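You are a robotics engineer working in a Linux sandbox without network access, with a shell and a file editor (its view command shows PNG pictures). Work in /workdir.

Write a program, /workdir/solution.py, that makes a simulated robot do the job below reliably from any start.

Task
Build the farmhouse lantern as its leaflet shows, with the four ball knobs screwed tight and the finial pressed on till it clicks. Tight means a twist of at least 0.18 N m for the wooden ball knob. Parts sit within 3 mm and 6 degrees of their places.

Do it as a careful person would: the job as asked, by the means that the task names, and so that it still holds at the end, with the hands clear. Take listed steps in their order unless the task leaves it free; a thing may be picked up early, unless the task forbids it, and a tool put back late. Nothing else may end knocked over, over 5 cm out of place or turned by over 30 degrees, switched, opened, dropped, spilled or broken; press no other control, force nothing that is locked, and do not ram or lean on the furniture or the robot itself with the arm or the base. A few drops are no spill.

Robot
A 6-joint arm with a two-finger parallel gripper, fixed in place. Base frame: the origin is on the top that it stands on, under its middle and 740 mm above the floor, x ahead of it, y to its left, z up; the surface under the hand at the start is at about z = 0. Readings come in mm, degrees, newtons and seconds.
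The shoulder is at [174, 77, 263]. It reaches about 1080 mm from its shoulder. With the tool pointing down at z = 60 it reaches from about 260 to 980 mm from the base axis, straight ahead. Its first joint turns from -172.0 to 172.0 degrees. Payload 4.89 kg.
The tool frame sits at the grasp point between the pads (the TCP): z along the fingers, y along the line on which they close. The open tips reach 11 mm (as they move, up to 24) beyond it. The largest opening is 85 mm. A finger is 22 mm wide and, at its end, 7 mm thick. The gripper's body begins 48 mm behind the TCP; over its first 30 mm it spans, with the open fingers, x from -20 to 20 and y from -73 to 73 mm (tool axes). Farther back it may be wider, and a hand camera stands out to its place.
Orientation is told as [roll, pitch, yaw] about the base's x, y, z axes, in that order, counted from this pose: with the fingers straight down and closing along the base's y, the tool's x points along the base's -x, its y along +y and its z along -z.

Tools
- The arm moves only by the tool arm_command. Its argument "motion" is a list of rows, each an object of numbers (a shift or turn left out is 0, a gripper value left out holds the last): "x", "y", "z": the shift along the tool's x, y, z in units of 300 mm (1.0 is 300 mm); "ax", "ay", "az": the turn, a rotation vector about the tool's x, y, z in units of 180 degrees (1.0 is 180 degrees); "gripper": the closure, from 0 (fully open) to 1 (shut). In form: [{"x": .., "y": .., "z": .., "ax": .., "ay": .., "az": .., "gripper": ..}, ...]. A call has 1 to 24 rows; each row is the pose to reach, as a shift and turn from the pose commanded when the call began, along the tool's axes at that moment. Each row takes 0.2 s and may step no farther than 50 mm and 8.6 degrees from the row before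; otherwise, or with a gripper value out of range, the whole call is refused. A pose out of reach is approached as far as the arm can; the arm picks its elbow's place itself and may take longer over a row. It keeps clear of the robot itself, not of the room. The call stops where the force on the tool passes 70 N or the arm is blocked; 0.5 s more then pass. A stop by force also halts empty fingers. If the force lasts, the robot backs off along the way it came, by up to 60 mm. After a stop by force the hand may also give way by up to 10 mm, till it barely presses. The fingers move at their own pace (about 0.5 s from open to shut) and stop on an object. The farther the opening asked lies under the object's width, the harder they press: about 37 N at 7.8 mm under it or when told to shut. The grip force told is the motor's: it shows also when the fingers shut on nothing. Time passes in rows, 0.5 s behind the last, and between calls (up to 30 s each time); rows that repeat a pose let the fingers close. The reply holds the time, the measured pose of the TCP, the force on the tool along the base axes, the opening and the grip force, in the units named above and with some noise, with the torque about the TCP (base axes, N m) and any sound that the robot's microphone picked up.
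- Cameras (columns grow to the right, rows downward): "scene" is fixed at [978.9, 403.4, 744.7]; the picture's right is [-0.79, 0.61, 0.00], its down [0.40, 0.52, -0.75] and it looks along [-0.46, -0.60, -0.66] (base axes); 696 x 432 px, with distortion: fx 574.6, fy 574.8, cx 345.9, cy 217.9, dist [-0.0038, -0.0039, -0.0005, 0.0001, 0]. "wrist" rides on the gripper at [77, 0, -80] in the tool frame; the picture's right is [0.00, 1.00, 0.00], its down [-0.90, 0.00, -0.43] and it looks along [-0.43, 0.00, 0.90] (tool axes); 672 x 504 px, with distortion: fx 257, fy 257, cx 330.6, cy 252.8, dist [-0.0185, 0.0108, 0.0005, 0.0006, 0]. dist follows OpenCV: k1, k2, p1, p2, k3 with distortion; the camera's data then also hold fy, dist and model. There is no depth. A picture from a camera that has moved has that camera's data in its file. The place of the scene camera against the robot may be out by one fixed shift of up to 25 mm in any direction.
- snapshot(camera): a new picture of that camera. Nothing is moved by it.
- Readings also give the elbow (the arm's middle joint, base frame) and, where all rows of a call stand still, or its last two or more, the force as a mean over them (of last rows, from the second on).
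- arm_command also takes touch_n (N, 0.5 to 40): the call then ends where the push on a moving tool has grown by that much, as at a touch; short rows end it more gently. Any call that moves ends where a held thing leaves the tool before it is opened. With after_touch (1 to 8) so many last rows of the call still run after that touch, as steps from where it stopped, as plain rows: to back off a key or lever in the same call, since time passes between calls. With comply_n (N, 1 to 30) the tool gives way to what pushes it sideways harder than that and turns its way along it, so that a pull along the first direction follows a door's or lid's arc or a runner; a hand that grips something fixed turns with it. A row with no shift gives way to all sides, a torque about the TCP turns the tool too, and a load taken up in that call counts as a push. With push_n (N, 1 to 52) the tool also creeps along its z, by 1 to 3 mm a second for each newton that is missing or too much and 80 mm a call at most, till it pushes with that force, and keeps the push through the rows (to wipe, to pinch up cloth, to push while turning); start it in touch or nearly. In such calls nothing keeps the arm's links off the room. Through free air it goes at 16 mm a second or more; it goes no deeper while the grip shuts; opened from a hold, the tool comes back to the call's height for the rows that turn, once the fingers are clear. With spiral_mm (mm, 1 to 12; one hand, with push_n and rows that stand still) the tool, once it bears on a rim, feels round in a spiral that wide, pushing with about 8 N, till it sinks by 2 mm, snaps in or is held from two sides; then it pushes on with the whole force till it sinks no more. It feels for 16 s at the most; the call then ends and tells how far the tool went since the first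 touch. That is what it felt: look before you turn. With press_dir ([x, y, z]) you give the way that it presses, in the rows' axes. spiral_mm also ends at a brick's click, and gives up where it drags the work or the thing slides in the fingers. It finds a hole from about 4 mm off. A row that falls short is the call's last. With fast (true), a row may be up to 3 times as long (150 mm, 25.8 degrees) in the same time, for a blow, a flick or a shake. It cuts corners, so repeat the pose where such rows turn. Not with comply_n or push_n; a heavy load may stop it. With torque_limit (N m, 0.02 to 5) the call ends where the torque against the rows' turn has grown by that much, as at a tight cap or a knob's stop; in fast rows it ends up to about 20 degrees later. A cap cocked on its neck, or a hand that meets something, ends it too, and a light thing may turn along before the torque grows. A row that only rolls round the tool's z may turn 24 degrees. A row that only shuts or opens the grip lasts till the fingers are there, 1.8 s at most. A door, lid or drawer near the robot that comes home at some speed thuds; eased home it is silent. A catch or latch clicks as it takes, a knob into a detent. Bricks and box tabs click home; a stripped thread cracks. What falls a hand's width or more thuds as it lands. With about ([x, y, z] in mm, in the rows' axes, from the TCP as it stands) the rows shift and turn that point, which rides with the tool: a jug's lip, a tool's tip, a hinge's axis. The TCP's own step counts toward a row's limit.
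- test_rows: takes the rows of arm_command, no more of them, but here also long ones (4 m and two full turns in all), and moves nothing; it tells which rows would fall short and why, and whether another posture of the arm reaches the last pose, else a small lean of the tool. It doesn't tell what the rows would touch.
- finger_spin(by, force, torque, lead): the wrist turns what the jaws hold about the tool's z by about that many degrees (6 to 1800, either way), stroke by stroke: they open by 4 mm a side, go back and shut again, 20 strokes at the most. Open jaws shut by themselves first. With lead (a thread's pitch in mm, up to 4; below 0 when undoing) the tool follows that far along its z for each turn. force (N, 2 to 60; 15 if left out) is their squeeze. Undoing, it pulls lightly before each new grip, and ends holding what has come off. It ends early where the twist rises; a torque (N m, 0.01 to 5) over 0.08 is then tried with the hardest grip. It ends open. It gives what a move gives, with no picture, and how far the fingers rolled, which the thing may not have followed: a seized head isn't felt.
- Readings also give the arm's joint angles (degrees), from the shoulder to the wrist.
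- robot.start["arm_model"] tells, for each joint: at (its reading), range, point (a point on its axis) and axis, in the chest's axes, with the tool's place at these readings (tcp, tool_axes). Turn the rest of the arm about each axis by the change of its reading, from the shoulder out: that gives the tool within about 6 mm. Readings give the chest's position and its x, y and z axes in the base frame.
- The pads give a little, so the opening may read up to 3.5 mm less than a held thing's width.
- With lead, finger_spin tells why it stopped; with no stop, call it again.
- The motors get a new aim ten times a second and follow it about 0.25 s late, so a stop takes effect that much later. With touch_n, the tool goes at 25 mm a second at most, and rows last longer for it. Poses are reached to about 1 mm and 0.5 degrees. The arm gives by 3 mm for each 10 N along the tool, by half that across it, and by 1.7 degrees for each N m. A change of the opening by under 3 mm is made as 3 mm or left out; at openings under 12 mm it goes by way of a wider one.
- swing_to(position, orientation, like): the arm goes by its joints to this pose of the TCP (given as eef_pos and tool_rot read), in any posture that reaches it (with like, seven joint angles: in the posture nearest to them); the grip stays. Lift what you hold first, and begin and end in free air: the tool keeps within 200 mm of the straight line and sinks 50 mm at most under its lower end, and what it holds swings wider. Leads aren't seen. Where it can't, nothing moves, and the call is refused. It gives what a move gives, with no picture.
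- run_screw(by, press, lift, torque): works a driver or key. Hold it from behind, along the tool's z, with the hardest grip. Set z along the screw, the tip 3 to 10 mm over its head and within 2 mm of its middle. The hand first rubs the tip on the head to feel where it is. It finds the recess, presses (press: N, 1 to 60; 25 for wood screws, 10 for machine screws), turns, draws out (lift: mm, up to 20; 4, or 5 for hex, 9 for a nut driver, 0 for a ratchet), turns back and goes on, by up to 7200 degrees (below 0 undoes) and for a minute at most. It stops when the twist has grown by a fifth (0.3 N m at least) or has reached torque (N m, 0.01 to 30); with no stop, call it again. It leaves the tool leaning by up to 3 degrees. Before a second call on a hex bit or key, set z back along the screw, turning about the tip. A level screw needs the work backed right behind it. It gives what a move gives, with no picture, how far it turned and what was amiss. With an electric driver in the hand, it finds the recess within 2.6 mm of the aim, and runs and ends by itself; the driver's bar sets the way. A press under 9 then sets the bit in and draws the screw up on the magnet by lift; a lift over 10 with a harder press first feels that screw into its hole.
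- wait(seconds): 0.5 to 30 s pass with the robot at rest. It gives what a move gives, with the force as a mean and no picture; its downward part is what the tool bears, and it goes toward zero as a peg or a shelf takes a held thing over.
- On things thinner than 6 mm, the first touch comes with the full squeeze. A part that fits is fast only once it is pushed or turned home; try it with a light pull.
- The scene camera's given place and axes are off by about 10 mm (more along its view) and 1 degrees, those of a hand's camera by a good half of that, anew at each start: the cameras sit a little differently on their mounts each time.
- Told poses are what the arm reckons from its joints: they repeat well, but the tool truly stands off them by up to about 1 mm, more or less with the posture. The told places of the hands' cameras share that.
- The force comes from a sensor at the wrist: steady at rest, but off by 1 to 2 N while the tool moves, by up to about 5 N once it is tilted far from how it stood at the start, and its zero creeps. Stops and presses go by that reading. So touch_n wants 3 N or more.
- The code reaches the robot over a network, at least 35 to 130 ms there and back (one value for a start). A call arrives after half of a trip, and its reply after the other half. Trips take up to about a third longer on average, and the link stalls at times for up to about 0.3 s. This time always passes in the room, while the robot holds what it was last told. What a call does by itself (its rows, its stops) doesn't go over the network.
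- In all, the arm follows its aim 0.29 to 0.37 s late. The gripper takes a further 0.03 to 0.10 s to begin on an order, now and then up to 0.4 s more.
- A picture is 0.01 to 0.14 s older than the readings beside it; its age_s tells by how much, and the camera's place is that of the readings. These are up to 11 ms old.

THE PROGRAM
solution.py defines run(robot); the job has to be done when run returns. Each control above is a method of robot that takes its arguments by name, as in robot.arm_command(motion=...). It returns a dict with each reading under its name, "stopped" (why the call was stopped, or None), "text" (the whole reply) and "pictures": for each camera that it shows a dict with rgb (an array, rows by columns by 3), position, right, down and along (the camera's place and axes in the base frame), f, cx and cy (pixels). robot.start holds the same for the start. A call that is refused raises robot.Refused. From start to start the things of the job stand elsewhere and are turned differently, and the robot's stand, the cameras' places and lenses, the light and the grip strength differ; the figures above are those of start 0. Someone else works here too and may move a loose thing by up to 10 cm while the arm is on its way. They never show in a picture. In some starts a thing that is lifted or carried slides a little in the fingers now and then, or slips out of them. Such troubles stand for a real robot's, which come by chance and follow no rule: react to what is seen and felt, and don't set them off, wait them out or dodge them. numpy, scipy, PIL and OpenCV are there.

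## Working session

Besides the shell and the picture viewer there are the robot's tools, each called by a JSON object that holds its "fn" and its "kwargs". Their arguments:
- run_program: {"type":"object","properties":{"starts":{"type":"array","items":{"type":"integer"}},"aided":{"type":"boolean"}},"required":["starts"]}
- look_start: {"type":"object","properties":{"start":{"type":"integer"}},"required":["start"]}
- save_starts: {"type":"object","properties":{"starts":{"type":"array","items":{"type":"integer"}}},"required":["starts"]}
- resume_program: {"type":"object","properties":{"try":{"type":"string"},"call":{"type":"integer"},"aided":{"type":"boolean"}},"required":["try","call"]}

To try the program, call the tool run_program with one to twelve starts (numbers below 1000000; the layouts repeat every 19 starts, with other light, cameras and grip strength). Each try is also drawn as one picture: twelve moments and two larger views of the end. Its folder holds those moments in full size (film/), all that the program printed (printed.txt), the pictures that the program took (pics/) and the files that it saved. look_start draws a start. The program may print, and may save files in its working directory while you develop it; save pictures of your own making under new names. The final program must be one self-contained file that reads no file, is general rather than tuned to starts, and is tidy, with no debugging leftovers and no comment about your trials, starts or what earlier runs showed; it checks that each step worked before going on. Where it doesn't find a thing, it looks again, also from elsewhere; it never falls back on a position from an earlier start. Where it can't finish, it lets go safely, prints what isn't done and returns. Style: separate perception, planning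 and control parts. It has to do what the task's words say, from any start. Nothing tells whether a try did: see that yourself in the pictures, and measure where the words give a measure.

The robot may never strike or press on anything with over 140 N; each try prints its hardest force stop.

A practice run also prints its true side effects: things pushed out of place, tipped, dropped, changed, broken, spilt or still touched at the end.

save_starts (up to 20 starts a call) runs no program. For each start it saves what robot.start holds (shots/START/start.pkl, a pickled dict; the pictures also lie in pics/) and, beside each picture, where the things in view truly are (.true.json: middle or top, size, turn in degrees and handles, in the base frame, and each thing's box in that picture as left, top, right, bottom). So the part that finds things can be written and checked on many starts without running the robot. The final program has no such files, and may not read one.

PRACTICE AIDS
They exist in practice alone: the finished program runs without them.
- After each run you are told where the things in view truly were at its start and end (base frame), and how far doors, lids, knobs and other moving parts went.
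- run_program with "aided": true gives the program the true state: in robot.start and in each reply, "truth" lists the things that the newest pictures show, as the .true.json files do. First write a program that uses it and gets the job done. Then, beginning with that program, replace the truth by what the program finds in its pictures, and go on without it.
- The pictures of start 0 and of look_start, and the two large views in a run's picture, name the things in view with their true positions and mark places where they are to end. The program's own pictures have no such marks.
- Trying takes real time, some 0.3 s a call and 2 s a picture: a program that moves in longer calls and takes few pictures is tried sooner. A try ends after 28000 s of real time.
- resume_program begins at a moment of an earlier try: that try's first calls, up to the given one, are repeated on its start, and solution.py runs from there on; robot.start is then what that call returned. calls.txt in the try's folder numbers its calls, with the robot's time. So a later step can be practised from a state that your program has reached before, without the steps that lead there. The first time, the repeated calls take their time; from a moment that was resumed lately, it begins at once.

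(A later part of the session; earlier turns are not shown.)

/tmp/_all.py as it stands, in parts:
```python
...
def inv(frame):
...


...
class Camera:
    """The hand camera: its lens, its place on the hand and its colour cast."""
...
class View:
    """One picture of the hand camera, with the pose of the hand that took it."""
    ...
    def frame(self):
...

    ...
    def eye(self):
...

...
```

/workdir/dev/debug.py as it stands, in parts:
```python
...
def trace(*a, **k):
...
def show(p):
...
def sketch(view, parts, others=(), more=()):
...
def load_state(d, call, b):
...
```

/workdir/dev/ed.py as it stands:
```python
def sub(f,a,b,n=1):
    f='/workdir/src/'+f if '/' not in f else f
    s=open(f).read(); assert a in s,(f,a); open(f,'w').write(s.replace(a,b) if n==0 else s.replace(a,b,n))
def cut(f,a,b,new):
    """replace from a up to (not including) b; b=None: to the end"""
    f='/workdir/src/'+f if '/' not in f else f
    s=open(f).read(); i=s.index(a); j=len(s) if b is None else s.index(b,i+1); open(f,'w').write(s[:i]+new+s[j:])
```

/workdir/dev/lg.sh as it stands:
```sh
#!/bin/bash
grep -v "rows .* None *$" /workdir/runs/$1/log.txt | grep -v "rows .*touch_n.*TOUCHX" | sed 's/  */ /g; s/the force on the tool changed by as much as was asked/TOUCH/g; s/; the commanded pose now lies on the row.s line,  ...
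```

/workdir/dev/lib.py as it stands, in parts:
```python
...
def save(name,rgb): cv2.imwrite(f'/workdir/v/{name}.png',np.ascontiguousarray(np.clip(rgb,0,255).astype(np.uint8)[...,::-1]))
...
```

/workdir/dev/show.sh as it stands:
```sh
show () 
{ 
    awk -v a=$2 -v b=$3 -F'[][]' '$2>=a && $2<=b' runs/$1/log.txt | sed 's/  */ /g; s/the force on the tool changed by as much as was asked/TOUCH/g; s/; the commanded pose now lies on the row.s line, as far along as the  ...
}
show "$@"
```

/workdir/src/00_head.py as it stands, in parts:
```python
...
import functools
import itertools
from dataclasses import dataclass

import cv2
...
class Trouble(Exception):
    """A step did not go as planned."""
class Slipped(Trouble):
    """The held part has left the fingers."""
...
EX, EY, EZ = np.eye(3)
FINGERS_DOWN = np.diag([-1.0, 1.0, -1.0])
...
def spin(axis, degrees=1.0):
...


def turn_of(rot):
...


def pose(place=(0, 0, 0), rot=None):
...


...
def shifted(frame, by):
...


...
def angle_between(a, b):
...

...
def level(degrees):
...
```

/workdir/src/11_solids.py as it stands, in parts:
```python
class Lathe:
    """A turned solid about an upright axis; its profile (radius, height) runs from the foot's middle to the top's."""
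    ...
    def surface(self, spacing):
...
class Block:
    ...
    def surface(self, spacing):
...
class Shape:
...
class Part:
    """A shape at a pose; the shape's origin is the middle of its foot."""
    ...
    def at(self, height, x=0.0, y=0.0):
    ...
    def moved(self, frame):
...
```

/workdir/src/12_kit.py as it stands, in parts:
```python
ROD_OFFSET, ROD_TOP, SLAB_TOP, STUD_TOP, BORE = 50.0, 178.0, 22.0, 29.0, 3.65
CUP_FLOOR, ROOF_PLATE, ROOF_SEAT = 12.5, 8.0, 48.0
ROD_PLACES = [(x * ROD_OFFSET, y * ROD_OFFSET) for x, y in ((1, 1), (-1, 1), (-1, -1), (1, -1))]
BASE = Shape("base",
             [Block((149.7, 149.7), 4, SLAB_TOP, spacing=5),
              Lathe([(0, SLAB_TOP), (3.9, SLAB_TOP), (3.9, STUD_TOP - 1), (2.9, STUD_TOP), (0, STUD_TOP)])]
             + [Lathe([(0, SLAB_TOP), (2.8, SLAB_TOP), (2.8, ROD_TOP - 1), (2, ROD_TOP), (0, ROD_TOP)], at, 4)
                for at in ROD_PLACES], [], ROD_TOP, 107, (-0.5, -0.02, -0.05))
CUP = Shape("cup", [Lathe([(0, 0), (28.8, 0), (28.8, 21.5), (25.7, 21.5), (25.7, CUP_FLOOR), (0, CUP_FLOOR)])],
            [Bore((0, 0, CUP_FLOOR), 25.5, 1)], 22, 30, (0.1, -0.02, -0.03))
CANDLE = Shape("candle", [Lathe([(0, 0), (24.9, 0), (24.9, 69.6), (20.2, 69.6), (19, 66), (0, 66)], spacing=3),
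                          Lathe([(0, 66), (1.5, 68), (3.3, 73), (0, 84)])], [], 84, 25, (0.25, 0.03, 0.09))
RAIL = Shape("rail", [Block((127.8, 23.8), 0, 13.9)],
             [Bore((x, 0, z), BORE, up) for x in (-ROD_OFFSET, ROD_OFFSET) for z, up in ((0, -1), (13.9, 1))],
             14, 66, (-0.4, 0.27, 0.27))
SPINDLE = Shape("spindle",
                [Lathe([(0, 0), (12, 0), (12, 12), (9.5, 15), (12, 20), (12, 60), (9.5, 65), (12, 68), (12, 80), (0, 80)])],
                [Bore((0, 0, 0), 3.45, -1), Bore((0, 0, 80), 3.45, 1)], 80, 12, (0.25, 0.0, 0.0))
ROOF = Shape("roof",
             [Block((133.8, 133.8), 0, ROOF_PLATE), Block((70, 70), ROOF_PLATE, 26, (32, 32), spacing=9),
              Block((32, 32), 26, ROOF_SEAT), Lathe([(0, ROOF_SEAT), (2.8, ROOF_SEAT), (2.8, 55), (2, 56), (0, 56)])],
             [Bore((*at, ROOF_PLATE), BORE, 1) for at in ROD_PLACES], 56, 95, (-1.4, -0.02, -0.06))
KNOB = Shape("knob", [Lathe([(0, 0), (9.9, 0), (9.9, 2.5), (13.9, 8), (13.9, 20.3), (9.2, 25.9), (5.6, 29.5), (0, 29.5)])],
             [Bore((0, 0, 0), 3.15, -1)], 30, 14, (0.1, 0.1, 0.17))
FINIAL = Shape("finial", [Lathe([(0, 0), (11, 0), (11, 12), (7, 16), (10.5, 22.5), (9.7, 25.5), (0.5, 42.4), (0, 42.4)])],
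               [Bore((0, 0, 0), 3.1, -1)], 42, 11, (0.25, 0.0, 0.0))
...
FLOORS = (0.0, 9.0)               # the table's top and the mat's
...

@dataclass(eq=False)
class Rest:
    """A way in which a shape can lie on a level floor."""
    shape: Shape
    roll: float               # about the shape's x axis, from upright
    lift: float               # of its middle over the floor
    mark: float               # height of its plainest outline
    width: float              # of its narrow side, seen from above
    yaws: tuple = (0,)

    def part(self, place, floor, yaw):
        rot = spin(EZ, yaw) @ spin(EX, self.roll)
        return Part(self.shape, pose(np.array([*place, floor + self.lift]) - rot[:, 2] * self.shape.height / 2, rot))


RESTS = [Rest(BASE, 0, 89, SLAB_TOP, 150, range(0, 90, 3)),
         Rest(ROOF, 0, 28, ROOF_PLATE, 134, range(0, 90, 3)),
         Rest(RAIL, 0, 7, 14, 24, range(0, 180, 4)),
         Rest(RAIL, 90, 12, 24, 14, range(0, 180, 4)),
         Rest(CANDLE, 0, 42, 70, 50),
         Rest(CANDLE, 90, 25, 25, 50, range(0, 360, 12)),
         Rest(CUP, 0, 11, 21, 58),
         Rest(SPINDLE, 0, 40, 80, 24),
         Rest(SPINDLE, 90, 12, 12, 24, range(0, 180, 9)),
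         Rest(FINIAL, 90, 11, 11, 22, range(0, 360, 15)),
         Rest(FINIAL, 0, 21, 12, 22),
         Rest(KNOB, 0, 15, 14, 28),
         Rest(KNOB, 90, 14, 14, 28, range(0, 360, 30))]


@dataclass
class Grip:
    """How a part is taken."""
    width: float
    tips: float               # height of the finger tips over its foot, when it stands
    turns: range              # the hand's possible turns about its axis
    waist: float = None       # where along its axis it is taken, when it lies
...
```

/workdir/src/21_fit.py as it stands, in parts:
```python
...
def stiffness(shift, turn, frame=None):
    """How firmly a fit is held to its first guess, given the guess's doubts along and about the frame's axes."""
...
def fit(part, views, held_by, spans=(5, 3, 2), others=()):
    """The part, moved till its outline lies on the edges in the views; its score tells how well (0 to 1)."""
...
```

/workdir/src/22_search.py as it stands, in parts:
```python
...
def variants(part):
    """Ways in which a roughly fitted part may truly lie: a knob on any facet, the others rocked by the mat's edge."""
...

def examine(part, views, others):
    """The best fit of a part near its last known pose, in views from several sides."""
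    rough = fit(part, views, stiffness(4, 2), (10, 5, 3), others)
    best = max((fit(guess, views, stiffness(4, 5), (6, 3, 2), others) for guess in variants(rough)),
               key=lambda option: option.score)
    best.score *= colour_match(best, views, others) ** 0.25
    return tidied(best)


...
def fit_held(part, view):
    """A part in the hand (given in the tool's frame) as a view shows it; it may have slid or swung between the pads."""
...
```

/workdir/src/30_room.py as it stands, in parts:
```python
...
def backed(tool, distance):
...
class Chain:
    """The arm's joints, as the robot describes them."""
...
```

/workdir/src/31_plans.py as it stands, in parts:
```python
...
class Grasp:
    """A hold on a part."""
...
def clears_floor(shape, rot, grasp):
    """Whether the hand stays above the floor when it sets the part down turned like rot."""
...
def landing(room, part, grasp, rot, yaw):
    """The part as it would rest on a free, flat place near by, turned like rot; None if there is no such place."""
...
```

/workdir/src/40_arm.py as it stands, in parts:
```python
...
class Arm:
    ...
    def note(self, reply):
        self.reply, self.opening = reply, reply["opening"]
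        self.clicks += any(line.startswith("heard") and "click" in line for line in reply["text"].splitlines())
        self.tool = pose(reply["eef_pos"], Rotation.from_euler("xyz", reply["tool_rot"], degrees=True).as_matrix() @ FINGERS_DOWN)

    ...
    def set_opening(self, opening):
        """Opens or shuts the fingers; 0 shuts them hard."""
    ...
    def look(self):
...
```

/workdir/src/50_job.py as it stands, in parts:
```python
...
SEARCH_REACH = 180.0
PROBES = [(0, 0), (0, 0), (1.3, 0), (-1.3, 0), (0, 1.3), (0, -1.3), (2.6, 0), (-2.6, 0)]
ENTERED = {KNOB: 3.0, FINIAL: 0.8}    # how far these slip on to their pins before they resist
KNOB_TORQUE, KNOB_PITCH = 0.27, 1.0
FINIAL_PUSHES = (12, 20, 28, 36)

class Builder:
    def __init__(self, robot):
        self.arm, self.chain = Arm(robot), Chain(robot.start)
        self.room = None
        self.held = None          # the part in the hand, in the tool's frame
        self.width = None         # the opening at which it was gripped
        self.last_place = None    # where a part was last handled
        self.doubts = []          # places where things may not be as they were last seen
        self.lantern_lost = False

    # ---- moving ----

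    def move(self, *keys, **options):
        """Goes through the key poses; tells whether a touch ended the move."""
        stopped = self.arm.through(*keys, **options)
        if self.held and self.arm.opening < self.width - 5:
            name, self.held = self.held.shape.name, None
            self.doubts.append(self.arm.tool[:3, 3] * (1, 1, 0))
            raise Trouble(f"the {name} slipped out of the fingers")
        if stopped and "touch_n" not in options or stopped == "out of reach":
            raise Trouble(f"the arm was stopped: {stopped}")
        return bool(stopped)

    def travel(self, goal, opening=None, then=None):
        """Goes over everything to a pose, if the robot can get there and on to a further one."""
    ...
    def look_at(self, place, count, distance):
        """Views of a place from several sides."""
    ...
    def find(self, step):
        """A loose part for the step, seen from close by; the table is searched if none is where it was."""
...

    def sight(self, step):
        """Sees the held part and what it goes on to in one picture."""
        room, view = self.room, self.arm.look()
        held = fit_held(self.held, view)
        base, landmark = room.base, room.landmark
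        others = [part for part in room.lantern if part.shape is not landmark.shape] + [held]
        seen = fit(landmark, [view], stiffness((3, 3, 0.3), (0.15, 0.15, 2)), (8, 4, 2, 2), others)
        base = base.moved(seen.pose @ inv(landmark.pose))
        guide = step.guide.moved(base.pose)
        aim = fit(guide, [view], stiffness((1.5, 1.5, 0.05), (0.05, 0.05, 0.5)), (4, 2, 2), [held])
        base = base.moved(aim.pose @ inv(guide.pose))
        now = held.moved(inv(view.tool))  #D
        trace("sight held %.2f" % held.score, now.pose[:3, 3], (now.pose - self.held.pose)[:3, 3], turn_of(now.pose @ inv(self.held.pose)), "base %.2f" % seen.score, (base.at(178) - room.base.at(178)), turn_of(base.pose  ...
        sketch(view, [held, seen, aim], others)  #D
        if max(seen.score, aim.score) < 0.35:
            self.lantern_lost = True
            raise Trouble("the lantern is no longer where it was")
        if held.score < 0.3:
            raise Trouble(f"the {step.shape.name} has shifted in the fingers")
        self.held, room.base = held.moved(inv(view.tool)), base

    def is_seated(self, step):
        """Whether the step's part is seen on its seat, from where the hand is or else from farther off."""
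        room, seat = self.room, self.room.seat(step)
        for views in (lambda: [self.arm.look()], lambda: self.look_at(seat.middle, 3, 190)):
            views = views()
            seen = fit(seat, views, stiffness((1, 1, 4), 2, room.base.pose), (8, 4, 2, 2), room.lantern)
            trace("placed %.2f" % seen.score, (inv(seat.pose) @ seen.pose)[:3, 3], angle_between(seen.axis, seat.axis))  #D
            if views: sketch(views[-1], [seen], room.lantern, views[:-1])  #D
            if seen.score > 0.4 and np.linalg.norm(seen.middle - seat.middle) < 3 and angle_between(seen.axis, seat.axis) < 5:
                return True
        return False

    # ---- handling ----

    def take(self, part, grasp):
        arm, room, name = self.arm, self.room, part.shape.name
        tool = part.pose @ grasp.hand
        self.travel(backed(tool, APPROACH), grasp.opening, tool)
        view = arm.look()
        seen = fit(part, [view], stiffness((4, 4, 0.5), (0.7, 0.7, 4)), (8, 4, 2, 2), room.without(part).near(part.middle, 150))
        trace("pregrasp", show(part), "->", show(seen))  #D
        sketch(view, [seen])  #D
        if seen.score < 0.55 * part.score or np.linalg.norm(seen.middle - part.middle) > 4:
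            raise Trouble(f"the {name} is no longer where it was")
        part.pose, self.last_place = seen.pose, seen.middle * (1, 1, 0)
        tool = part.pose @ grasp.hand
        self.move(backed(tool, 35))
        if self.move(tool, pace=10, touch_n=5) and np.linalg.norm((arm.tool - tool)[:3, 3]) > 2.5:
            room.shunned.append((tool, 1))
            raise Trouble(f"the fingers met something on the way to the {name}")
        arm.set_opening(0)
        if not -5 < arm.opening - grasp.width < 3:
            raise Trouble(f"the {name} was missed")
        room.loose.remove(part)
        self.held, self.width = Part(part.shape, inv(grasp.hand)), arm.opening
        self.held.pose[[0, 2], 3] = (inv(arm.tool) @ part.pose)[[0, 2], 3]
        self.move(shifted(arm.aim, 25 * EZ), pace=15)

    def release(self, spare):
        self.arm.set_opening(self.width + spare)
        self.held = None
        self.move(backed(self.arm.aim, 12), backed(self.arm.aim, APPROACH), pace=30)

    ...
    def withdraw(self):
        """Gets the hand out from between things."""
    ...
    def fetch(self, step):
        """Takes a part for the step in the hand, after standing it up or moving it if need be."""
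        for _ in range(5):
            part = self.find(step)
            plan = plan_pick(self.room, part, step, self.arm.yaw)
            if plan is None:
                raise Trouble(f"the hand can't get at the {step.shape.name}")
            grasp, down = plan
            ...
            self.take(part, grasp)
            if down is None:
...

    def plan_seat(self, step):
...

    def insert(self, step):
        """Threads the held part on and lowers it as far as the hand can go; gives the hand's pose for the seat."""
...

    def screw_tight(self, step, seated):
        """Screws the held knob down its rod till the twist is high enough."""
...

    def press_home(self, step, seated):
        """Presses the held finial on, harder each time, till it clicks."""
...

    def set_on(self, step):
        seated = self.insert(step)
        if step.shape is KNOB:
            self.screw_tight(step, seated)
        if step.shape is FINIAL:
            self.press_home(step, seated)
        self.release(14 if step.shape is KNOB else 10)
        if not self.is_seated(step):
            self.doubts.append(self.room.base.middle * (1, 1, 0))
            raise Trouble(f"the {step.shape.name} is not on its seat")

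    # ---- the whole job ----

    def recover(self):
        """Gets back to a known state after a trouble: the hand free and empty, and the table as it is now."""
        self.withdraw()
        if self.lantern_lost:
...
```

```bash
cd /workdir; python - <<'E'
exec(open('/workdir/dev/ed.py').read())
sub('12_kit.py','CUP_FLOOR, ROOF_PLATE','LEDGE = 158.0                 # where the thinner, threaded end of a rod begins\nCUP_FLOOR, ROOF_PLATE')
cut('12_kit.py','@dataclass\nclass Step',None,'''@dataclass
class Step:
    """One part of the lantern, with its seat in the base's frame."""
    shape: Shape
    seat: np.ndarray
    entry: float              # height of its foot where it meets what guides it
    view_from: tuple          # where it is held, from there and in the hand's axes, to look at both

    @property
    def rise(self):
        return self.entry - self.seat[2, 3]

    @property
    def pin(self):
        """For a part that goes on the roof: the pin that takes it, in the base's frame."""
        profile = [(0, 0), (2.8, 0), (2.8, self.rise - 1), (2, self.rise), (0, self.rise)]
        return Part(Shape("pin", [Lathe(profile, spacing=1.0)], [], self.rise, 3, BASE.tone), self.seat)


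def leaflet_steps():
    def rails(height, turn):
        return [Step(RAIL, pose(rot=spin(EZ, turn)) @ pose((0, side * ROD_OFFSET, height)), ROD_TOP, (0, 28, -22))
                for side in (1, -1)]

    spindles = SLAB_TOP + 2 * RAIL.height
    upper = spindles + SPINDLE.height
    roof = upper + 2 * RAIL.height
    return [Step(CUP, pose((0, 0, SLAB_TOP)), STUD_TOP, (0, 0, -75)),
            Step(CANDLE, pose((0, 0, SLAB_TOP + CUP_FLOOR)), SLAB_TOP + CUP.height, (0, 0, -55)),
            *rails(SLAB_TOP, 0), *rails(SLAB_TOP + RAIL.height, 90),
            *(Step(SPINDLE, pose((*place, spindles)), ROD_TOP, (0, 0, -45)) for place in ROD_PLACES),
            *rails(upper, 90), *rails(upper + RAIL.height, 0),
            Step(ROOF, pose((0, 0, roof)), ROD_TOP, (-40, 0, -22)),
            *(Step(KNOB, pose((*place, roof + ROOF_PLATE)), ROD_TOP, (0, 0, -32)) for place in ROD_PLACES),
            Step(FINIAL, pose((0, 0, roof + ROOF_SEAT)), roof + ROOF.height, (0, 0, -28))]
''')
sub('22_search.py','''    best = max((fit(guess, views, stiffness(4, 5), (6, 3, 2), others) for guess in variants(rough)),
               key=lambda option: option.score)
''','''    best = max((fit(guess, views, stiffness(4, 5), (6, 3, 2), others) for guess in variants(rough)),
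               key=lambda option: option.score * (1 if is_grounded(option) else 0.7))
''')
sub('22_search.py','def examine(','''def is_grounded(part):
    return FLOORS[0] - 4 < part.surface[:, 2].min() < FLOORS[1] + (7 if part.shape is BASE else 3)


def examine(''')
cut('50_job.py','    def sight(self, step)','    def take(','''    def sight(self, step):
        """Sees the held part and what it goes on to in one picture."""
        room, view = self.room, self.arm.look()
        held, landmark = fit_held(self.held, view), room.landmark
        others = [part for part in room.lantern if part.shape is not landmark.shape] + [held]
        seen = fit(landmark, [view], stiffness((3, 3, 0.5), (0.3, 0.3, 2)), (8, 4, 2, 2), others)
        base = room.base.moved(seen.pose @ inv(landmark.pose))
        shown = [held, seen]  #D
        if landmark.shape is ROOF:
            pin = step.pin.moved(base.pose)
            seen_pin = fit(pin, [view], stiffness((1.5, 1.5, 0.05), 0.05), (4, 2, 2), [held])
            base = base.moved(pose(seen_pin.middle - pin.middle))
            trace("pin %.2f" % seen_pin.score, seen_pin.middle - pin.middle); shown.append(seen_pin)  #D
        now = held.moved(inv(view.tool))  #D
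        trace("sight held %.2f" % held.score, now.pose[:3, 3], (now.pose - self.held.pose)[:3, 3], turn_of(now.pose @ inv(self.held.pose)), "base %.2f" % seen.score, (base.at(178) - room.base.at(178)), turn_of(base.pose @ inv(room.base.pose)))  #D
        sketch(view, shown, others)  #D
        if seen.score < 0.3:
            self.lantern_lost = True
            raise Trouble("the lantern is no longer where it was")
        if held.score < 0.3:
            raise Trouble(f"the {step.shape.name} has shifted in the fingers")
        self.held, room.base = held.moved(inv(view.tool)), base

    def sees_on_lantern(self, part, views):
        """The part as the views show it, if it is on the lantern where it is expected; else None."""
        seen = fit(part, views, stiffness((1, 1, 4), 2, self.room.base.pose), (8, 4, 2, 2), self.room.lantern)
        trace("placed %.2f" % seen.score, (inv(part.pose) @ seen.pose)[:3, 3], angle_between(seen.axis, part.axis))  #D
        if views: sketch(views[-1], [seen], self.room.lantern, views[:-1])  #D
        return seen if seen.score > 0.42 and np.linalg.norm(seen.middle - part.middle) < 4 else None

    def check_seat(self, step):
        """Makes sure that the step's part is on its seat, from where the hand is or else from several sides."""
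        room, seat = self.room, self.room.seat(step)
        if self.sees_on_lantern(seat, [self.arm.look()]):
            return
        views = self.look_at(seat.middle, 3, 190)
        if self.sees_on_lantern(seat, views):
            return
        if step.seat[2, 3] < LEDGE < step.entry:
            self.hung = self.sees_on_lantern(seat.moved(pose((LEDGE - step.seat[2, 3] - 1) * seat.axis)), views)
        if self.hung:
            room.loose.append(self.hung)
        else:
            self.doubts.append(room.base.middle * (1, 1, 0))
        raise Trouble(f"the {step.shape.name} is not on its seat")

    # ---- handling ----

''')
cut('50_job.py','        if seen.score < 0.55 * part.score','    def release','''        self.last_place = part.middle * (1, 1, 0)
        self.doubts.append(self.last_place)
        if seen.score < 0.55 * part.score or np.linalg.norm(seen.middle - part.middle) > 4:
            raise Trouble(f"the {name} is no longer where it was")
        part.pose = seen.pose
        tool = part.pose @ grasp.hand
        self.move(backed(tool, 35))
        if self.move(tool, pace=10, touch_n=5) and np.linalg.norm((arm.tool - tool)[:3, 3]) > 2.5:
            room.shunned.append((tool, 1))
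            raise Trouble(f"the fingers met something on the way to the {name}")
        arm.set_opening(0)
        held = Part(part.shape, inv(grasp.hand))
        held.pose[[0, 2], 3] = (inv(arm.tool) @ part.pose)[[0, 2], 3]
        view = arm.look()  #D
        trace("gripped %.2f" % fit_held(held, view).score, arm.opening, (fit_held(held, view).moved(inv(view.tool)).pose - held.pose)[:3, 3])  #D
        if not -5 < arm.opening - grasp.width < 3 or (part.shape is RAIL and fit_held(held, arm.look()).score < 0.55):
            raise Trouble(f"the {name} was missed")
        self.doubts.pop()
        room.loose.remove(part)
        self.held, self.width = held, arm.opening
        self.move(shifted(arm.aim, 25 * EZ), pace=15)

''')
sub('50_job.py','''            part = self.find(step)
''','''            part, self.hung = self.hung or self.find(step), None
''')
sub('50_job.py','''        self.lantern_lost = False

    # ---- moving''','''        self.hung = None          # a part that hangs on the rods above its seat
        self.lantern_lost = False

    # ---- moving''')
sub('50_job.py','raise Trouble(f"the {name} slipped out','raise Slipped(f"the {name} slipped out')
cut('50_job.py','    def insert','    def screw_tight','''    def wriggle(self, twist):
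        """Circles the held part while it bears lightly on a ledge, so that it slips past it."""
        start = self.arm.aim
        self.move(*(start @ pose((0.7 + 0.5 * share) * level(1080 * share) + (1 + 1.5 * share) * EZ,
                                 spin(EZ, twist * np.sin(4 * np.pi * share))) for share in np.linspace(0, 1, 19)),
                  start @ pose(2.5 * EZ))

    def lower(self, step, aim, short):
        """Lowers the held part from over its entry; gives how far over its seat it stops."""
        arm, up, stalls, left = self.arm, self.room.base.axis, 0, step.rise
        while stalls < 3:
            self.move(shifted(aim, (short - 2) * up), pace=5, touch_n=5)
            before, left = left, (arm.tool - aim)[:3, 3] @ up
            trace("left", left, "rise", step.rise, "short", short, (inv(self.room.seat(step).pose) @ arm.tool @ self.held.pose)[:3, 3])  #D
            if left < short + 4 or left > step.rise - 12:
                break
            stalls += before - left < 8
            self.wriggle(0.8 if step.shape is RAIL else 0)
        return left

    def insert(self, step):
        """Threads the held part on and lowers it as far as the hand can go; gives the hand's pose for the seat."""
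        room = self.room
        tool, short = self.plan_seat(step)
        self.travel(shifted(tool, max(step.rise, ROD_TOP - step.seat[2, 3] - 40) * room.base.axis) @ pose(step.view_from),
                    then=shifted(tool, short * room.base.axis))
        if step.entry < ROD_TOP:
            self.sight(step)
        for probe in PROBES:
            tool, up = self.plan_seat(step)[0], room.base.axis
            self.move(shifted(tool, step.rise * up) @ pose(step.view_from), pace=30)
            self.sight(step)
            tool, short = self.plan_seat(step)
            aim, up = tool @ pose((*probe, 0)), room.base.axis
            self.move(shifted(aim, (step.rise + 14) * up), shifted(aim, (step.rise + 5) * up))
            left = self.lower(step, aim, short)
            if left < (step.rise - ENTERED[step.shape] if step.shape in ENTERED else short + 4):
                return aim
            self.move(shifted(aim, (step.rise + 10) * up), pace=15)
        raise Trouble(f"the {step.shape.name} does not go on")

''')
cut('50_job.py','    def set_on','    # ---- the whole job','''    def set_on(self, step):
        try:
            seated = self.insert(step)
            if step.shape is KNOB:
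                self.screw_tight(step, seated)
            if step.shape is FINIAL:
                self.press_home(step, seated)
            self.release(14 if step.shape is KNOB else 10)
        except Slipped:
            if step.shape in (KNOB, FINIAL) or np.linalg.norm((self.doubts[-1] - self.room.seat(step).middle)[:2]) > 25:
                raise
            self.doubts.pop()
            self.withdraw()
        self.check_seat(step)

''')
sub('40_arm.py','> 8\n','> 6\n')
print('edited')
E
dev/lg.sh 017_start1 170 | tail -32 | grep -v "^\[4[0-4]"; echo; dev/lg.sh 017_start12 200 | grep -E "TROUBLE|lantern|limit|=====" | sed 's/ \[.*clock.*//' | cut -c1-130 | tr '\n' ';'
```

```text
edited
[49] rows 4 None {'touch_n': 5} [ 429.6 -254.1 63.6] err [-0.4 0.05 7.93 0.09 -0. 0.21] F [0.4, -0.7, -0.8] op 58.7 stopped in row 4: TOUCH 
[49] left 5.93 rise 7.0 short 0 [-0.38 0.06 5.94]
[52] sight held 0.52 [-0.12 0.47 26.65] [-0.01 0.01 0.05] [ 0.08 -0.08 -0. ] base 0.61 [-0.08 0.04 0.08] [-0.04 -0. -0.06] guide 0.51 [0.28 1.28 0. ]
[54] rows 4 None {'touch_n': 5} [ 429.6 -254.5 62.9] err [-0.36 -0.32 7.11 -0.19 0.32 -0.22] F [-0.9, -2.0, -1.6] op 58.7 stopped in row 3: TOUCH 
[54] left 5.11 rise 7.0 short 0 [-0.49 -0.43 5.11]
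[57] sight held 0.54 [-0.59 0.48 26.49] [-0.47 0.01 -0.16] [ 0.04 0.61 -0. ] base 0.61 [ 0.38 0.04 -0.08] [0.09 0.01 0.05] guide 0.51 [0.7 1.37 0. ]
[59] rows 4 None {'touch_n': 5} [ 430.4 -256.2 63.4] err [ 0.04 -0.21 7.91 0.11 -0.12 0.12] F [-0.5, -1.1, 0.4] op 58.3 stopped in row 4: TOUCH 
[59] left 5.87 rise 7.0 short 0 [ 0.11 -1.49 5.87]
[62] sight held 0.53 [-1.32 0.43 25.93] [-0.73 -0.05 -0.56] [ 0.17 -1.93 0. ] base 0.60 [-0.89 0.48 0.1 ] [-0.1 0.01 0. ] guide 0.49 [0.03 1.44 0. ]
[64] rows 4 None {'touch_n': 5} [ 429.4 -253.2 64.1] err [-0.06 -0.23 9.01 -0.26 -0.01 -0.28] F [0.7, -1.4, 0.5] op 58.3 stopped in row 3: TOUCH 
[64] left 7.01 rise 7.0 short 0 [-0.03 0.91 7. ]
[67] sight held 0.55 [-1.24 0.37 25.76] [ 0.08 -0.06 -0.17] [ 0.1 0.36 -0. ] base 0.63 [-0.57 -0.57 0.07] [0.08 0.03 0.02] guide 0.51 [-0.65 0.98 0. ]
[69] rows 4 None {'touch_n': 5} [ 428.6 -255.3 62.3] err [ 1.08 -0.57 7.31 -0. -0.23 0.3 ] F [1.0, -0.2, -1.4] op 58.3 stopped in row 4: TOUCH 
[69] left 5.32 rise 7.0 short 0 [-0.11 -0.6 5.32]
[72] sight held 0.54 [-1.26 0.38 25.79] [-0.02 0.01 0.03] [ 0.08 -0.06 -0. ] base 0.62 [ 1.17 0.04 -0.13] [-0.03 -0.02 -0.07] guide 0.55 [0.55 1.2 0. ]
[74] rows 4 None {'touch_n': 5} [ 431. -255.7 63.1] err [-0.39 -0.96 8.23 -0.31 0.11 -0.13] F [-0.4, -0.8, 0.2] op 58.3 stopped in row 4: TOUCH 
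[74] left 6.21 rise 7.0 short 0 [ 0.88 -1.13 6.21]
[77] sight held 0.54 [-1.38 0.41 25.55] [-0.12 0.03 -0.24] [-0.13 -0.54 -0. ] base 0.61 [0.11 0.12 0.15] [ 0.01 -0. 0.04] guide 0.53 [0.61 1.29 0. ]
[79] rows 4 None {'touch_n': 5} [ 430.2 -256.6 63.2] err [0.02 0.48 8.37 0.11 0.04 0.33] F [0.9, 0.3, -1.1] op 58.3 stopped in row 3: TOUCH 
[79] left 6.39 rise 7.0 short 0 [ 0.02 -2.1 6.39]
[82] sight held 0.54 [-1.83 0.47 25.53] [-0.45 0.06 -0.02] [-0.18 -1.42 -0.01] base 0.62 [-1.22 -0.34 0.03] [ 0.02 -0. 0. ] guide 0.54 [-0.69 1.01 0. ]
[84] rows 4 None {'touch_n': 5} [ 428.9 -252.5 64. ] err [-0.03 -0.5 9.24 -0.09 0.11 -0.28] F [0.4, -0.5, 1.2] op 58.3 stopped in row 3: TOUCH 
[84] left 7.15 rise 7.0 short 0 [-0.06 2.03 7.15]
[85] TROUBLE the cup does not go on
[86] TROUBLE there is no room to set the cup down
[87] TROUBLE there is no room to set the cup down
[88] TROUBLE there is no room to set the cup down
[88] TROUBLE there is no room to set the cup down
[88] TROUBLE there is no room to set the cup down
[88] TROUBLE there is no room to set the cup down
[88] TROUBLE there is no room to set the cup down
[89] END real 158.63 cpu 48.72

[29] ===== 0 cup;[57] ===== 1 candle;[80] ===== 2 rail;[91] TROUBLE the fingers met something on the way to the rail;[115] ===== 3 rail;[137] ===== 4 rail;[159] ===== 5 rail;[199] ===== 6 spindle;[222] ===== 7 spindle;[245] ===== 8 spindle;[268] ===== 9 spindle;[291] ===== 10 rail;[313] ===== 11 rail;[335] ===== 12 rail;[357] ===== 13 rail;[379] ===== 14 roof;[419] ===== 15 knob;[450] ===== 16 knob;[480] ===== 17 knob;[532] ===== 18 knob;[583] ===== 19 finial;[632] TROUBLE the finial does not click;[635] rows 14 None {} [ 509.9 -213.6 247.1] err [-16.97 59.55 179.77 1.92 2.34 -0.19] F [1.6, 3.9, -5.3] op 21.5 stopped in row 9:;[635] TROUBLE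 the arm was stopped: stopped in row 9: the force on the tool passed its limit at 106 N (the readings are from after ;[638] rows 10 None {} [ 527.1 -273.7 242.3] err [ 0.23 -0.55 174.97 -0.99 -0.56 0.31] F [-2.9, 3.6, -2.7] op 21.5 stopped in row 7;[638] TROUBLE the arm was stopped: stopped in row 7: the force on the tool passed its limit at 86 N (the readings are from after t;[641] rows 8 None {} [ 527.3 -274.7 239.1] err [ 0.43 -1.55 171.77 0.11 -0.05 0.4 ] F [-0.9, 0.5, 5.2] op 21.5 stopped in row 5: t;[641] TROUBLE the arm was stopped: stopped in row 5: the force on the tool passed its limit at 70 N (the readings are from after t;[644] rows 8 None {} [ 527.2 -274.3 239.1] err [ 0.33 -1.15 171.77 0.21 -0.06 -0.1 ] F [-0.7, 1.3, 5.6] op 21.5 stopped in row 5: ;[644] TROUBLE the arm was stopped: stopped in row 5: the force on the tool passed its limit at 74 N (the readings are from after t;[647] rows 8 None {} [ 527.5 -274.6 239. ] err [ 0.63 -1.45 171.67 0.21 -0.06 -0.2 ] F [-1.1, 1.1, 5.7] op 21.5 stopped in row 5: ;[647] TROUBLE the arm was stopped: stopped in row 5: the force on the tool passed its limit at 95 N (the readings are from after t;[650] rows 8 None {} [ 527.3 -273.9 239.1] err [ 0.43 -0.75 171.77 0.11 -0.06 -0.2 ] F [-1.2, 0.7, 5.8] op 21.5 stopped in row 5: ;[650] TROUBLE the arm was stopped: stopped in row 5: the force on the tool passed its limit at 74 N (the readings are from after t;[653] rows 8 None {} [ 527.7 -273.8 238.9] err [ 0.83 -0.65 171.57 0.11 -0.06 -0.2 ] F [-1.4, 2.0, 5.8] op 21.5 stopped in row 4: ;[653] TROUBLE the arm was stopped: stopped in row 4: the force on the tool passed its limit at 70 N (the readings are from after t;[656] rows 8 None {} [ 527.9 -273.7 239.1] err [ 1.03 -0.55 171.77 0.11 0.04 -0.2 ] F [-1.3, 2.4, 5.7] op 21.5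 stopped in row 4: t;
```

```bash
cd /workdir && dev/show.sh 017_start12 612 636 210 | grep -v "^\[61[2-4]\] rows"; dev/lg.sh 017_start12 150 | sed -n '/===== 15/,/===== 19/p' | grep -E "spin|left|placed|plan" | sed 's/F \[.*op/op/' | cut -c1-150; dev/lg.sh 017_start6 | sed -n '/===== 14/,$p' | grep -E "sight|left|placed|TROUBLE" | head -8 | cut -c1-200; dev/lg.sh 017_start5 | grep -E "limit" | cut -c1-200
```

```text
[616] rows 17 None {} [420.8 -85.7 276.2] err [ 0.54 0.45 0.06 0.19 0.02 -0.06] F [0.1, -0.2, -0.1] op 22.0 None 
[617] rows 3 None {} [419.9 -86.2 276.2] err [-0.36 -0.05 0.06 0.19 0.02 -0.06] F [0.1, -0.3, -0.2] op 22.0 None 
[618] sight held 0.85 [ 0.96 0.16 28.32] [ 0.86 0.16 -0.49] [-0.06 0.61 0. ] base 0.70 [0.29 0.1 0.07] [ 0.07 0.03 -0.35] guide 0.83 [-0.05 -0.08 0. ]
[619] rows 4 None {} [420.6 -89.2 253.3] err [-0.19 -0.81 0.46 0.04 0.13 0.28] F [-0.2, 0.0, 0.5] op 22.0 None 
[620] rows 5 None {'touch_n': 5} [421.1 -89.1 241.4] err [ 0.12 0.37 3.52 0.04 0.13 -0.22] F [-0.3, 0.3, 1.7] op 22.0 stopped in row 5: TOUCH 
[620] left 1.53 rise 8.0 short 0 [0.15 0.07 1.53]
[621] rows 5 None {'touch_n': 12} [421.2 -89.3 240.2] err [ 0.18 0.43 5.91 0.04 0.13 -0.22] F [0.7, 0.0, -0.9] op 22.0 stopped in row 5: TOUCH ['heard: snap']
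[621] pressed 12 0.32
[622] rows 3 None {} [421.2 -89.3 240.2] err [ 0.25 0. 0. 0.04 0.13 -0.22] F [-0.1, 0.5, -2.4] op 22.0 None 
[624] rows 6 None {'touch_n': 20} [421.3 -89.3 240.1] err [ 0.25 0.6 8.2 -0.06 0.03 -0.21] F [-4.5, 2.8, 18.8] op 22.0 None 
[624] pressed 20 0.22
[625] rows 3 None {} [421.3 -89.3 240.1] err [ 0.35 0.01 0. 0.04 0.03 -0.21] F [0.1, 0.5, -2.2] op 22.0 None 
[627] rows 7 None {'touch_n': 28} [421.2 -89.8 238.2] err [ 0.12 0.27 8.7 -0.06 -0.27 0.31] F [-2.1, 3.8, 20.2] op 21.5 None 
[627] pressed 28 -1.71
[628] rows 3 None {} [421.2 -89.6 238.2] err [ 0.23 -0.15 0.03 -0.16 -0.17 0.3 ] F [1.7, -2.8, -1.9] op 21.5 None 
[630] rows 7 None {'touch_n': 36} [421.4 -90. 235.9] err [ 0.29 0.25 8.79 -0.06 -0.27 0.31] F [-2.8, 3.5, 21.4] op 21.5 None 
[630] pressed 36 -4.02
[631] rows 3 None {} [421.3 -89.9 236. ] err [ 0.3 -0.28 0.13 -0.16 -0.17 0.3 ] F [1.6, -2.9, -1.6] op 21.5 None 
[632] TROUBLE the finial does not click
[633] rows 6 None {} [419.7 -86.1 306.7] err [-0.85 0.23 0.94 0.02 0.12 -0.37] F [0.3, 0.0, -17.4] op 21.5 None 
[635] rows 14 None {} [ 509.9 -213.6 247.1] err [-16.97 59.55 179.77 1.92 2.34 -0.19] F [1.6, 3.9, -5.3] op 21.5 stopped in row 9: the force on the tool passed its limit at 106 N (the readings are from after th
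[635] TROUBLE the arm was stopped: stopped in row 9: the force on the tool passed its limit at 106 N (the readings are from after the stop); the commanded pose is now the measured one
[636] rows 6 None {} [ 507.9 -210.5 313.4] err [-3.67 4.01 -3.65 -1.1 -1.1 0.09] F [-0.2, -0.4, -17.2] op 21.5 None 
[428] plan knob [ 809.3 -411.3 24.2] tilt 0.0 hd -0.0 sc 0.67 merit 14 lean 0 None
[442] left 6.79 rise 12.0 short 0 [-0.08 -0.12 6.79]
[443] spin 1440 0.27 [439. -24.4 202.5] -174.93 op 41.5 None ['fingers rolled: 970.0', 'strokes: 6']
[445] spin 1440 0.27 [439.7 -24.6 198.9] -174.94 op 41.5 None ['fingers rolled: 900.0', 'strokes: 6']
[447] spin 1440 0.27 [439.9 -24.1 197.7] -33.9 op 42.0 the twist at the wrist rose to the torque asked for ['fi
[450] placed 0.76 [ 0.87 0.42 -0.84] 0.87
[459] plan knob [ 816.4 -294.4 24.2] tilt 0.0 hd 0.0 sc 0.72 merit 14 lean 0 None
[472] left 6.55 rise 12.0 short 0 [-0.21 0.18 6.55]
[473] spin 1440 0.27 [351.9 -73.3 205.5] -189.6 op 41.5 None ['fingers rolled: 1060.0', 'strokes: 7']
[475] spin 1440 0.27 [352. -73.6 202.9] -189.37 op 41.5 None ['fingers rolled: 900.0', 'strokes: 6']
[477] spin 1440 0.27 [353.1 -73.3 203.2] -15.33 op 41.5 the twist at the wrist rose to the torque asked for ['f
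[480] placed 0.88 [ 0.09 0.52 -1.16] 0.45
[489] plan knob [ 744.5 -103.8 14.5] tilt 90.5 hd 90.2 sc 0.60 merit 19 lean 45 knob [ 677. -172.5 24. ] tilt 0.0 hd 90.0 sc 0.00
[511] plan knob [ 677.6 -174.1 23.2] tilt 0.0 hd 0.0 sc 0.61 merit 14 lean 0 None
[524] left 5.42 rise 12.0 short 0 [-0.03 -0.27 5.41]
[525] spin 1440 0.27 [ 402.5 -158.7 210.9] -200.5 op 41.5 None ['fingers rolled: 1010.0', 'strokes: 7']
[527] spin 1440 0.27 [ 403. -160. 207.3] -190.27 op 41.5 None ['fingers rolled: 890.0', 'strokes: 6']
[529] spin 1440 0.27 [ 403.7 -160.5 209.8] -87.5 op 42.0 the twist at the wrist rose to the torque asked fo
[532] placed 0.76 [-0.01 -0.74 -1.47] 0.3
[541] plan knob [ 803.8 -109.1 14. ] tilt 90.5 hd 88.0 sc 0.55 merit 20 lean 45 knob [ 752. -172.5 24. ] tilt 0.0 hd 90.0 sc 0.00
[562] plan knob [ 752.6 -172.9 24. ] tilt 0.0 hd 0.0 sc 0.69 merit 14 lean 0 None
[575] left 5.84 rise 12.0 short 0 [ 0.31 -0.59 5.84]
[576] spin 1440 0.27 [ 489.9 -109.6 209.6] -179.61 op 41.5 None ['fingers rolled: 1050.0', 'strokes: 7']
[578] spin 1440 0.27 [ 489.2 -109.3 207.2] -179.97 op 41.5 None ['fingers rolled: 900.0', 'strokes: 6']
[580] spin 1440 0.27 [ 491. -109.8 207.8] -28.47 op 42.0 the twist at the wrist rose to the torque asked fo
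[583] placed 0.76 [ 0.14 -0.97 -0.54] 0.58
[420] sight held 0.72 [-0.41 0.47 52.98] [-0.15 0.47 0.21] [-0.14 -0.11 0.22] base 0.67 [ 0.62 0.13 -0.1 ] [-0. 0.02 0.01] guide 0.64 [ 0.07 0.03 -0. ]
[422] left 14.43 rise 20.0 short 0 [ 0.16 0.19 14.43]
[425] sight held 0.74 [-1.02 0.51 52.74] [-0.61 0.04 -0.24] [-0.04 -1.17 -0.07] base 0.64 [-0.3 -0.4 -0.1] [0. 0.02 0.05] guide 0.60 [ 0.12 -0.23 -0. ]
[427] left 14.34 rise 20.0 short 0 [-0.19 -0.34 14.34]
[430] sight held 0.76 [-1.51 0.51 52.59] [-0.49 -0. -0.16] [ 0.01 -0.96 -0.08] base 0.62 [ 0.31 0.12 -0.09] [-0. 0.02 -0.03] guide 0.64 [ 0.06 -0.18 -0. ]
[432] left 19.18 rise 20.0 short 0 [ 0. -1.17 19.18]
[435] sight held 0.78 [-1.74 0.54 52.51] [-0.23 0.03 -0.07] [-0.06 -0.37 -0. ] base 0.67 [-0.07 -0.02 -0.06] [0. 0.02 0.08] guide 0.67 [ 0.04 -0.11 -0. ]
[437] left 1.71 rise 20.0 short 0 [-0.33 1.07 1.71]
[710] rows 22 85.3 {} [ 372.4 -221.3 255.4] err [-72.35 32.58 26.8 9.28 -11.12 48.15] F [-5.7, 4.1, -0.2] op 80.4 stopped in row 16: the force on the tool passed its limit at 74 N (the readings are fr
[710] TROUBLE the arm was stopped: stopped in row 16: the force on the tool passed its limit at 74 N (the readings are from after the stop); the commanded pose is now the measured one
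```

```bash
cd /workdir; python - <<'E'
exec(open('/workdir/dev/ed.py').read())
sub('40_arm.py','''        self.clicks += any(line.startswith("heard") and "click" in line for line in reply["text"].splitlines())''','''        self.clicks += bool(re.search("heard:.*(click|snap)", reply["text"]))''')
sub('00_head.py','import itertools\n','import itertools\nimport re\n')
sub('50_job.py','{KNOB: 3.0, FINIAL: 0.8} ','{KNOB: 3.5, FINIAL: 4.0} ')
sub('50_job.py','FINIAL_PUSHES = (12, 20, 28, 36)','FINIAL_PUSHES = (12, 18, 25)')
cut('50_job.py','    def lower','    def insert','''    def lower(self, step, aim, short):
        """Lowers the held part from over its entry; tells whether it went as deep as it should."""
        arm, up, stalls, left = self.arm, self.room.base.axis, 0, step.rise
        while True:
            self.move(shifted(aim, (short - 2) * up), pace=5, touch_n=5)
            before, left = left, (arm.tool - aim)[:3, 3] @ up
            trace("left", left, "rise", step.rise, "short", short, (inv(self.room.seat(step).pose) @ arm.tool @ self.held.pose)[:3, 3])  #D
            if left < (step.rise - ENTERED[step.shape] if step.shape in ENTERED else short + 3.5):
                return True
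            stalls += before - left < 8
            if stalls > (1 if left > step.rise - 12 else 3):
                return False
            self.wriggle(0.8 if step.shape in (RAIL, ROOF) else 0)

''')
sub('50_job.py','''            left = self.lower(step, aim, short)
            if left < (step.rise - ENTERED[step.shape] if step.shape in ENTERED else short + 4):
''','''            if self.lower(step, aim, short):
''')
sub('50_job.py','PROBES = [(0, 0), (0, 0), (1.3, 0), (-1.3, 0), (0, 1.3), (0, -1.3), (2.6, 0), (-2.6, 0)]','PROBES = [(0, 0), (0, 0), (1.8, 0), (-1.8, 0), (0, 1.8), (0, -1.8)]')
cut('50_job.py','    def press_home','            self.release(14','''    def press_home(self, seated, clicks):
        """Presses the held finial on, harder each time, till one more click is heard or it withstands a light pull."""
        arm, up = self.arm, self.room.base.axis
        for push in FINIAL_PUSHES:
            self.move(shifted(seated, -(2 + 0.3 * push) * up), pace=2, touch_n=push)
            trace("pressed", push, (arm.tool - seated)[:3, 3] @ up)  #D
            self.move(shifted(seated, (arm.tool - seated)[:3, 3] @ up * up))
            if arm.clicks > clicks:
                return
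        if not self.move(shifted(arm.aim, 8 * up), pace=2, touch_n=5):
            raise Trouble("the finial does not click")

    def set_on(self, step):
        clicks = self.arm.clicks
        try:
            seated = self.insert(step)
            if step.shape is KNOB:
                self.screw_tight(seated)
            if step.shape is FINIAL:
                self.press_home(seated, clicks)
''')
sub('50_job.py','def screw_tight(self, step, seated)','def screw_tight(self, seated)')
print('edited')
E
cat >> dev/lib.py <<'E'
class _B: pass
def state(run,call):
    d='/workdir/runs/'+run; b=_B(); b.arm=_B(); b.arm.camera=Camera.__new__(Camera); b.chain=Chain.__new__(Chain); load_state(d,call,b); return b
def calls(run): return pickle.load(open('/workdir/runs/'+run+'/calls.pkl','rb'))[1]
def view_at(b,C,k):
    """view of the snapshot that is call number k (1-based)"""
    p=dict(C[k-1][2]['pictures']['wrist']); p['rgb']=cv2.imdecode(p['rgb'],1)
    r=next(c[2] for c in C[k-1::-1] if c and 'eef_pos' in c[2]); return View(b.arm.camera,p,r['eef_pos'],r['opening'])
E
cat > /tmp/t.py <<'E'
exec(open('/workdir/dev/lib.py').read())
b=state('017_start1',29); room=b.room
cup=[p for p in room.loose if p.shape is CUP][0]; room.loose.remove(cup)
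held=pose((-1.8,.47,25.5),spin(EY,-3)@FINGERS_DOWN)
g=Grasp(inv(held),58.3,68,0)
part=Part(CUP,pose((428,-250,150)))
print(clears_floor(CUP,np.eye(3),g))
t=time.time();d=landing(room,part,g,np.eye(3),0);print(d and show(d),time.time()-t)
fx=room.fixtures;print(fx.mat_frame[:3,3],fx.mat_half, len(fx.points))
im=np.zeros((800,1300,3),np.uint8)
for P,c in ((fx.points,(90,90,90)),(fx.points[fx.points[:,2]>9],(255,0,0)),(room.STAND,(0,0,255)),*[(p.surface,(0,255,0)) for p in room.parts]):
    for x,y,z in P[::2]: cv2.circle(im,(int(x+200),int(100-y)),1,c)
save('a',im)
E
python /tmp/t.py
```

```text
edited
True
None 0.5029504299163818
[ 431.   -299.75    0.  ] [429.5  171.25] 27938
```

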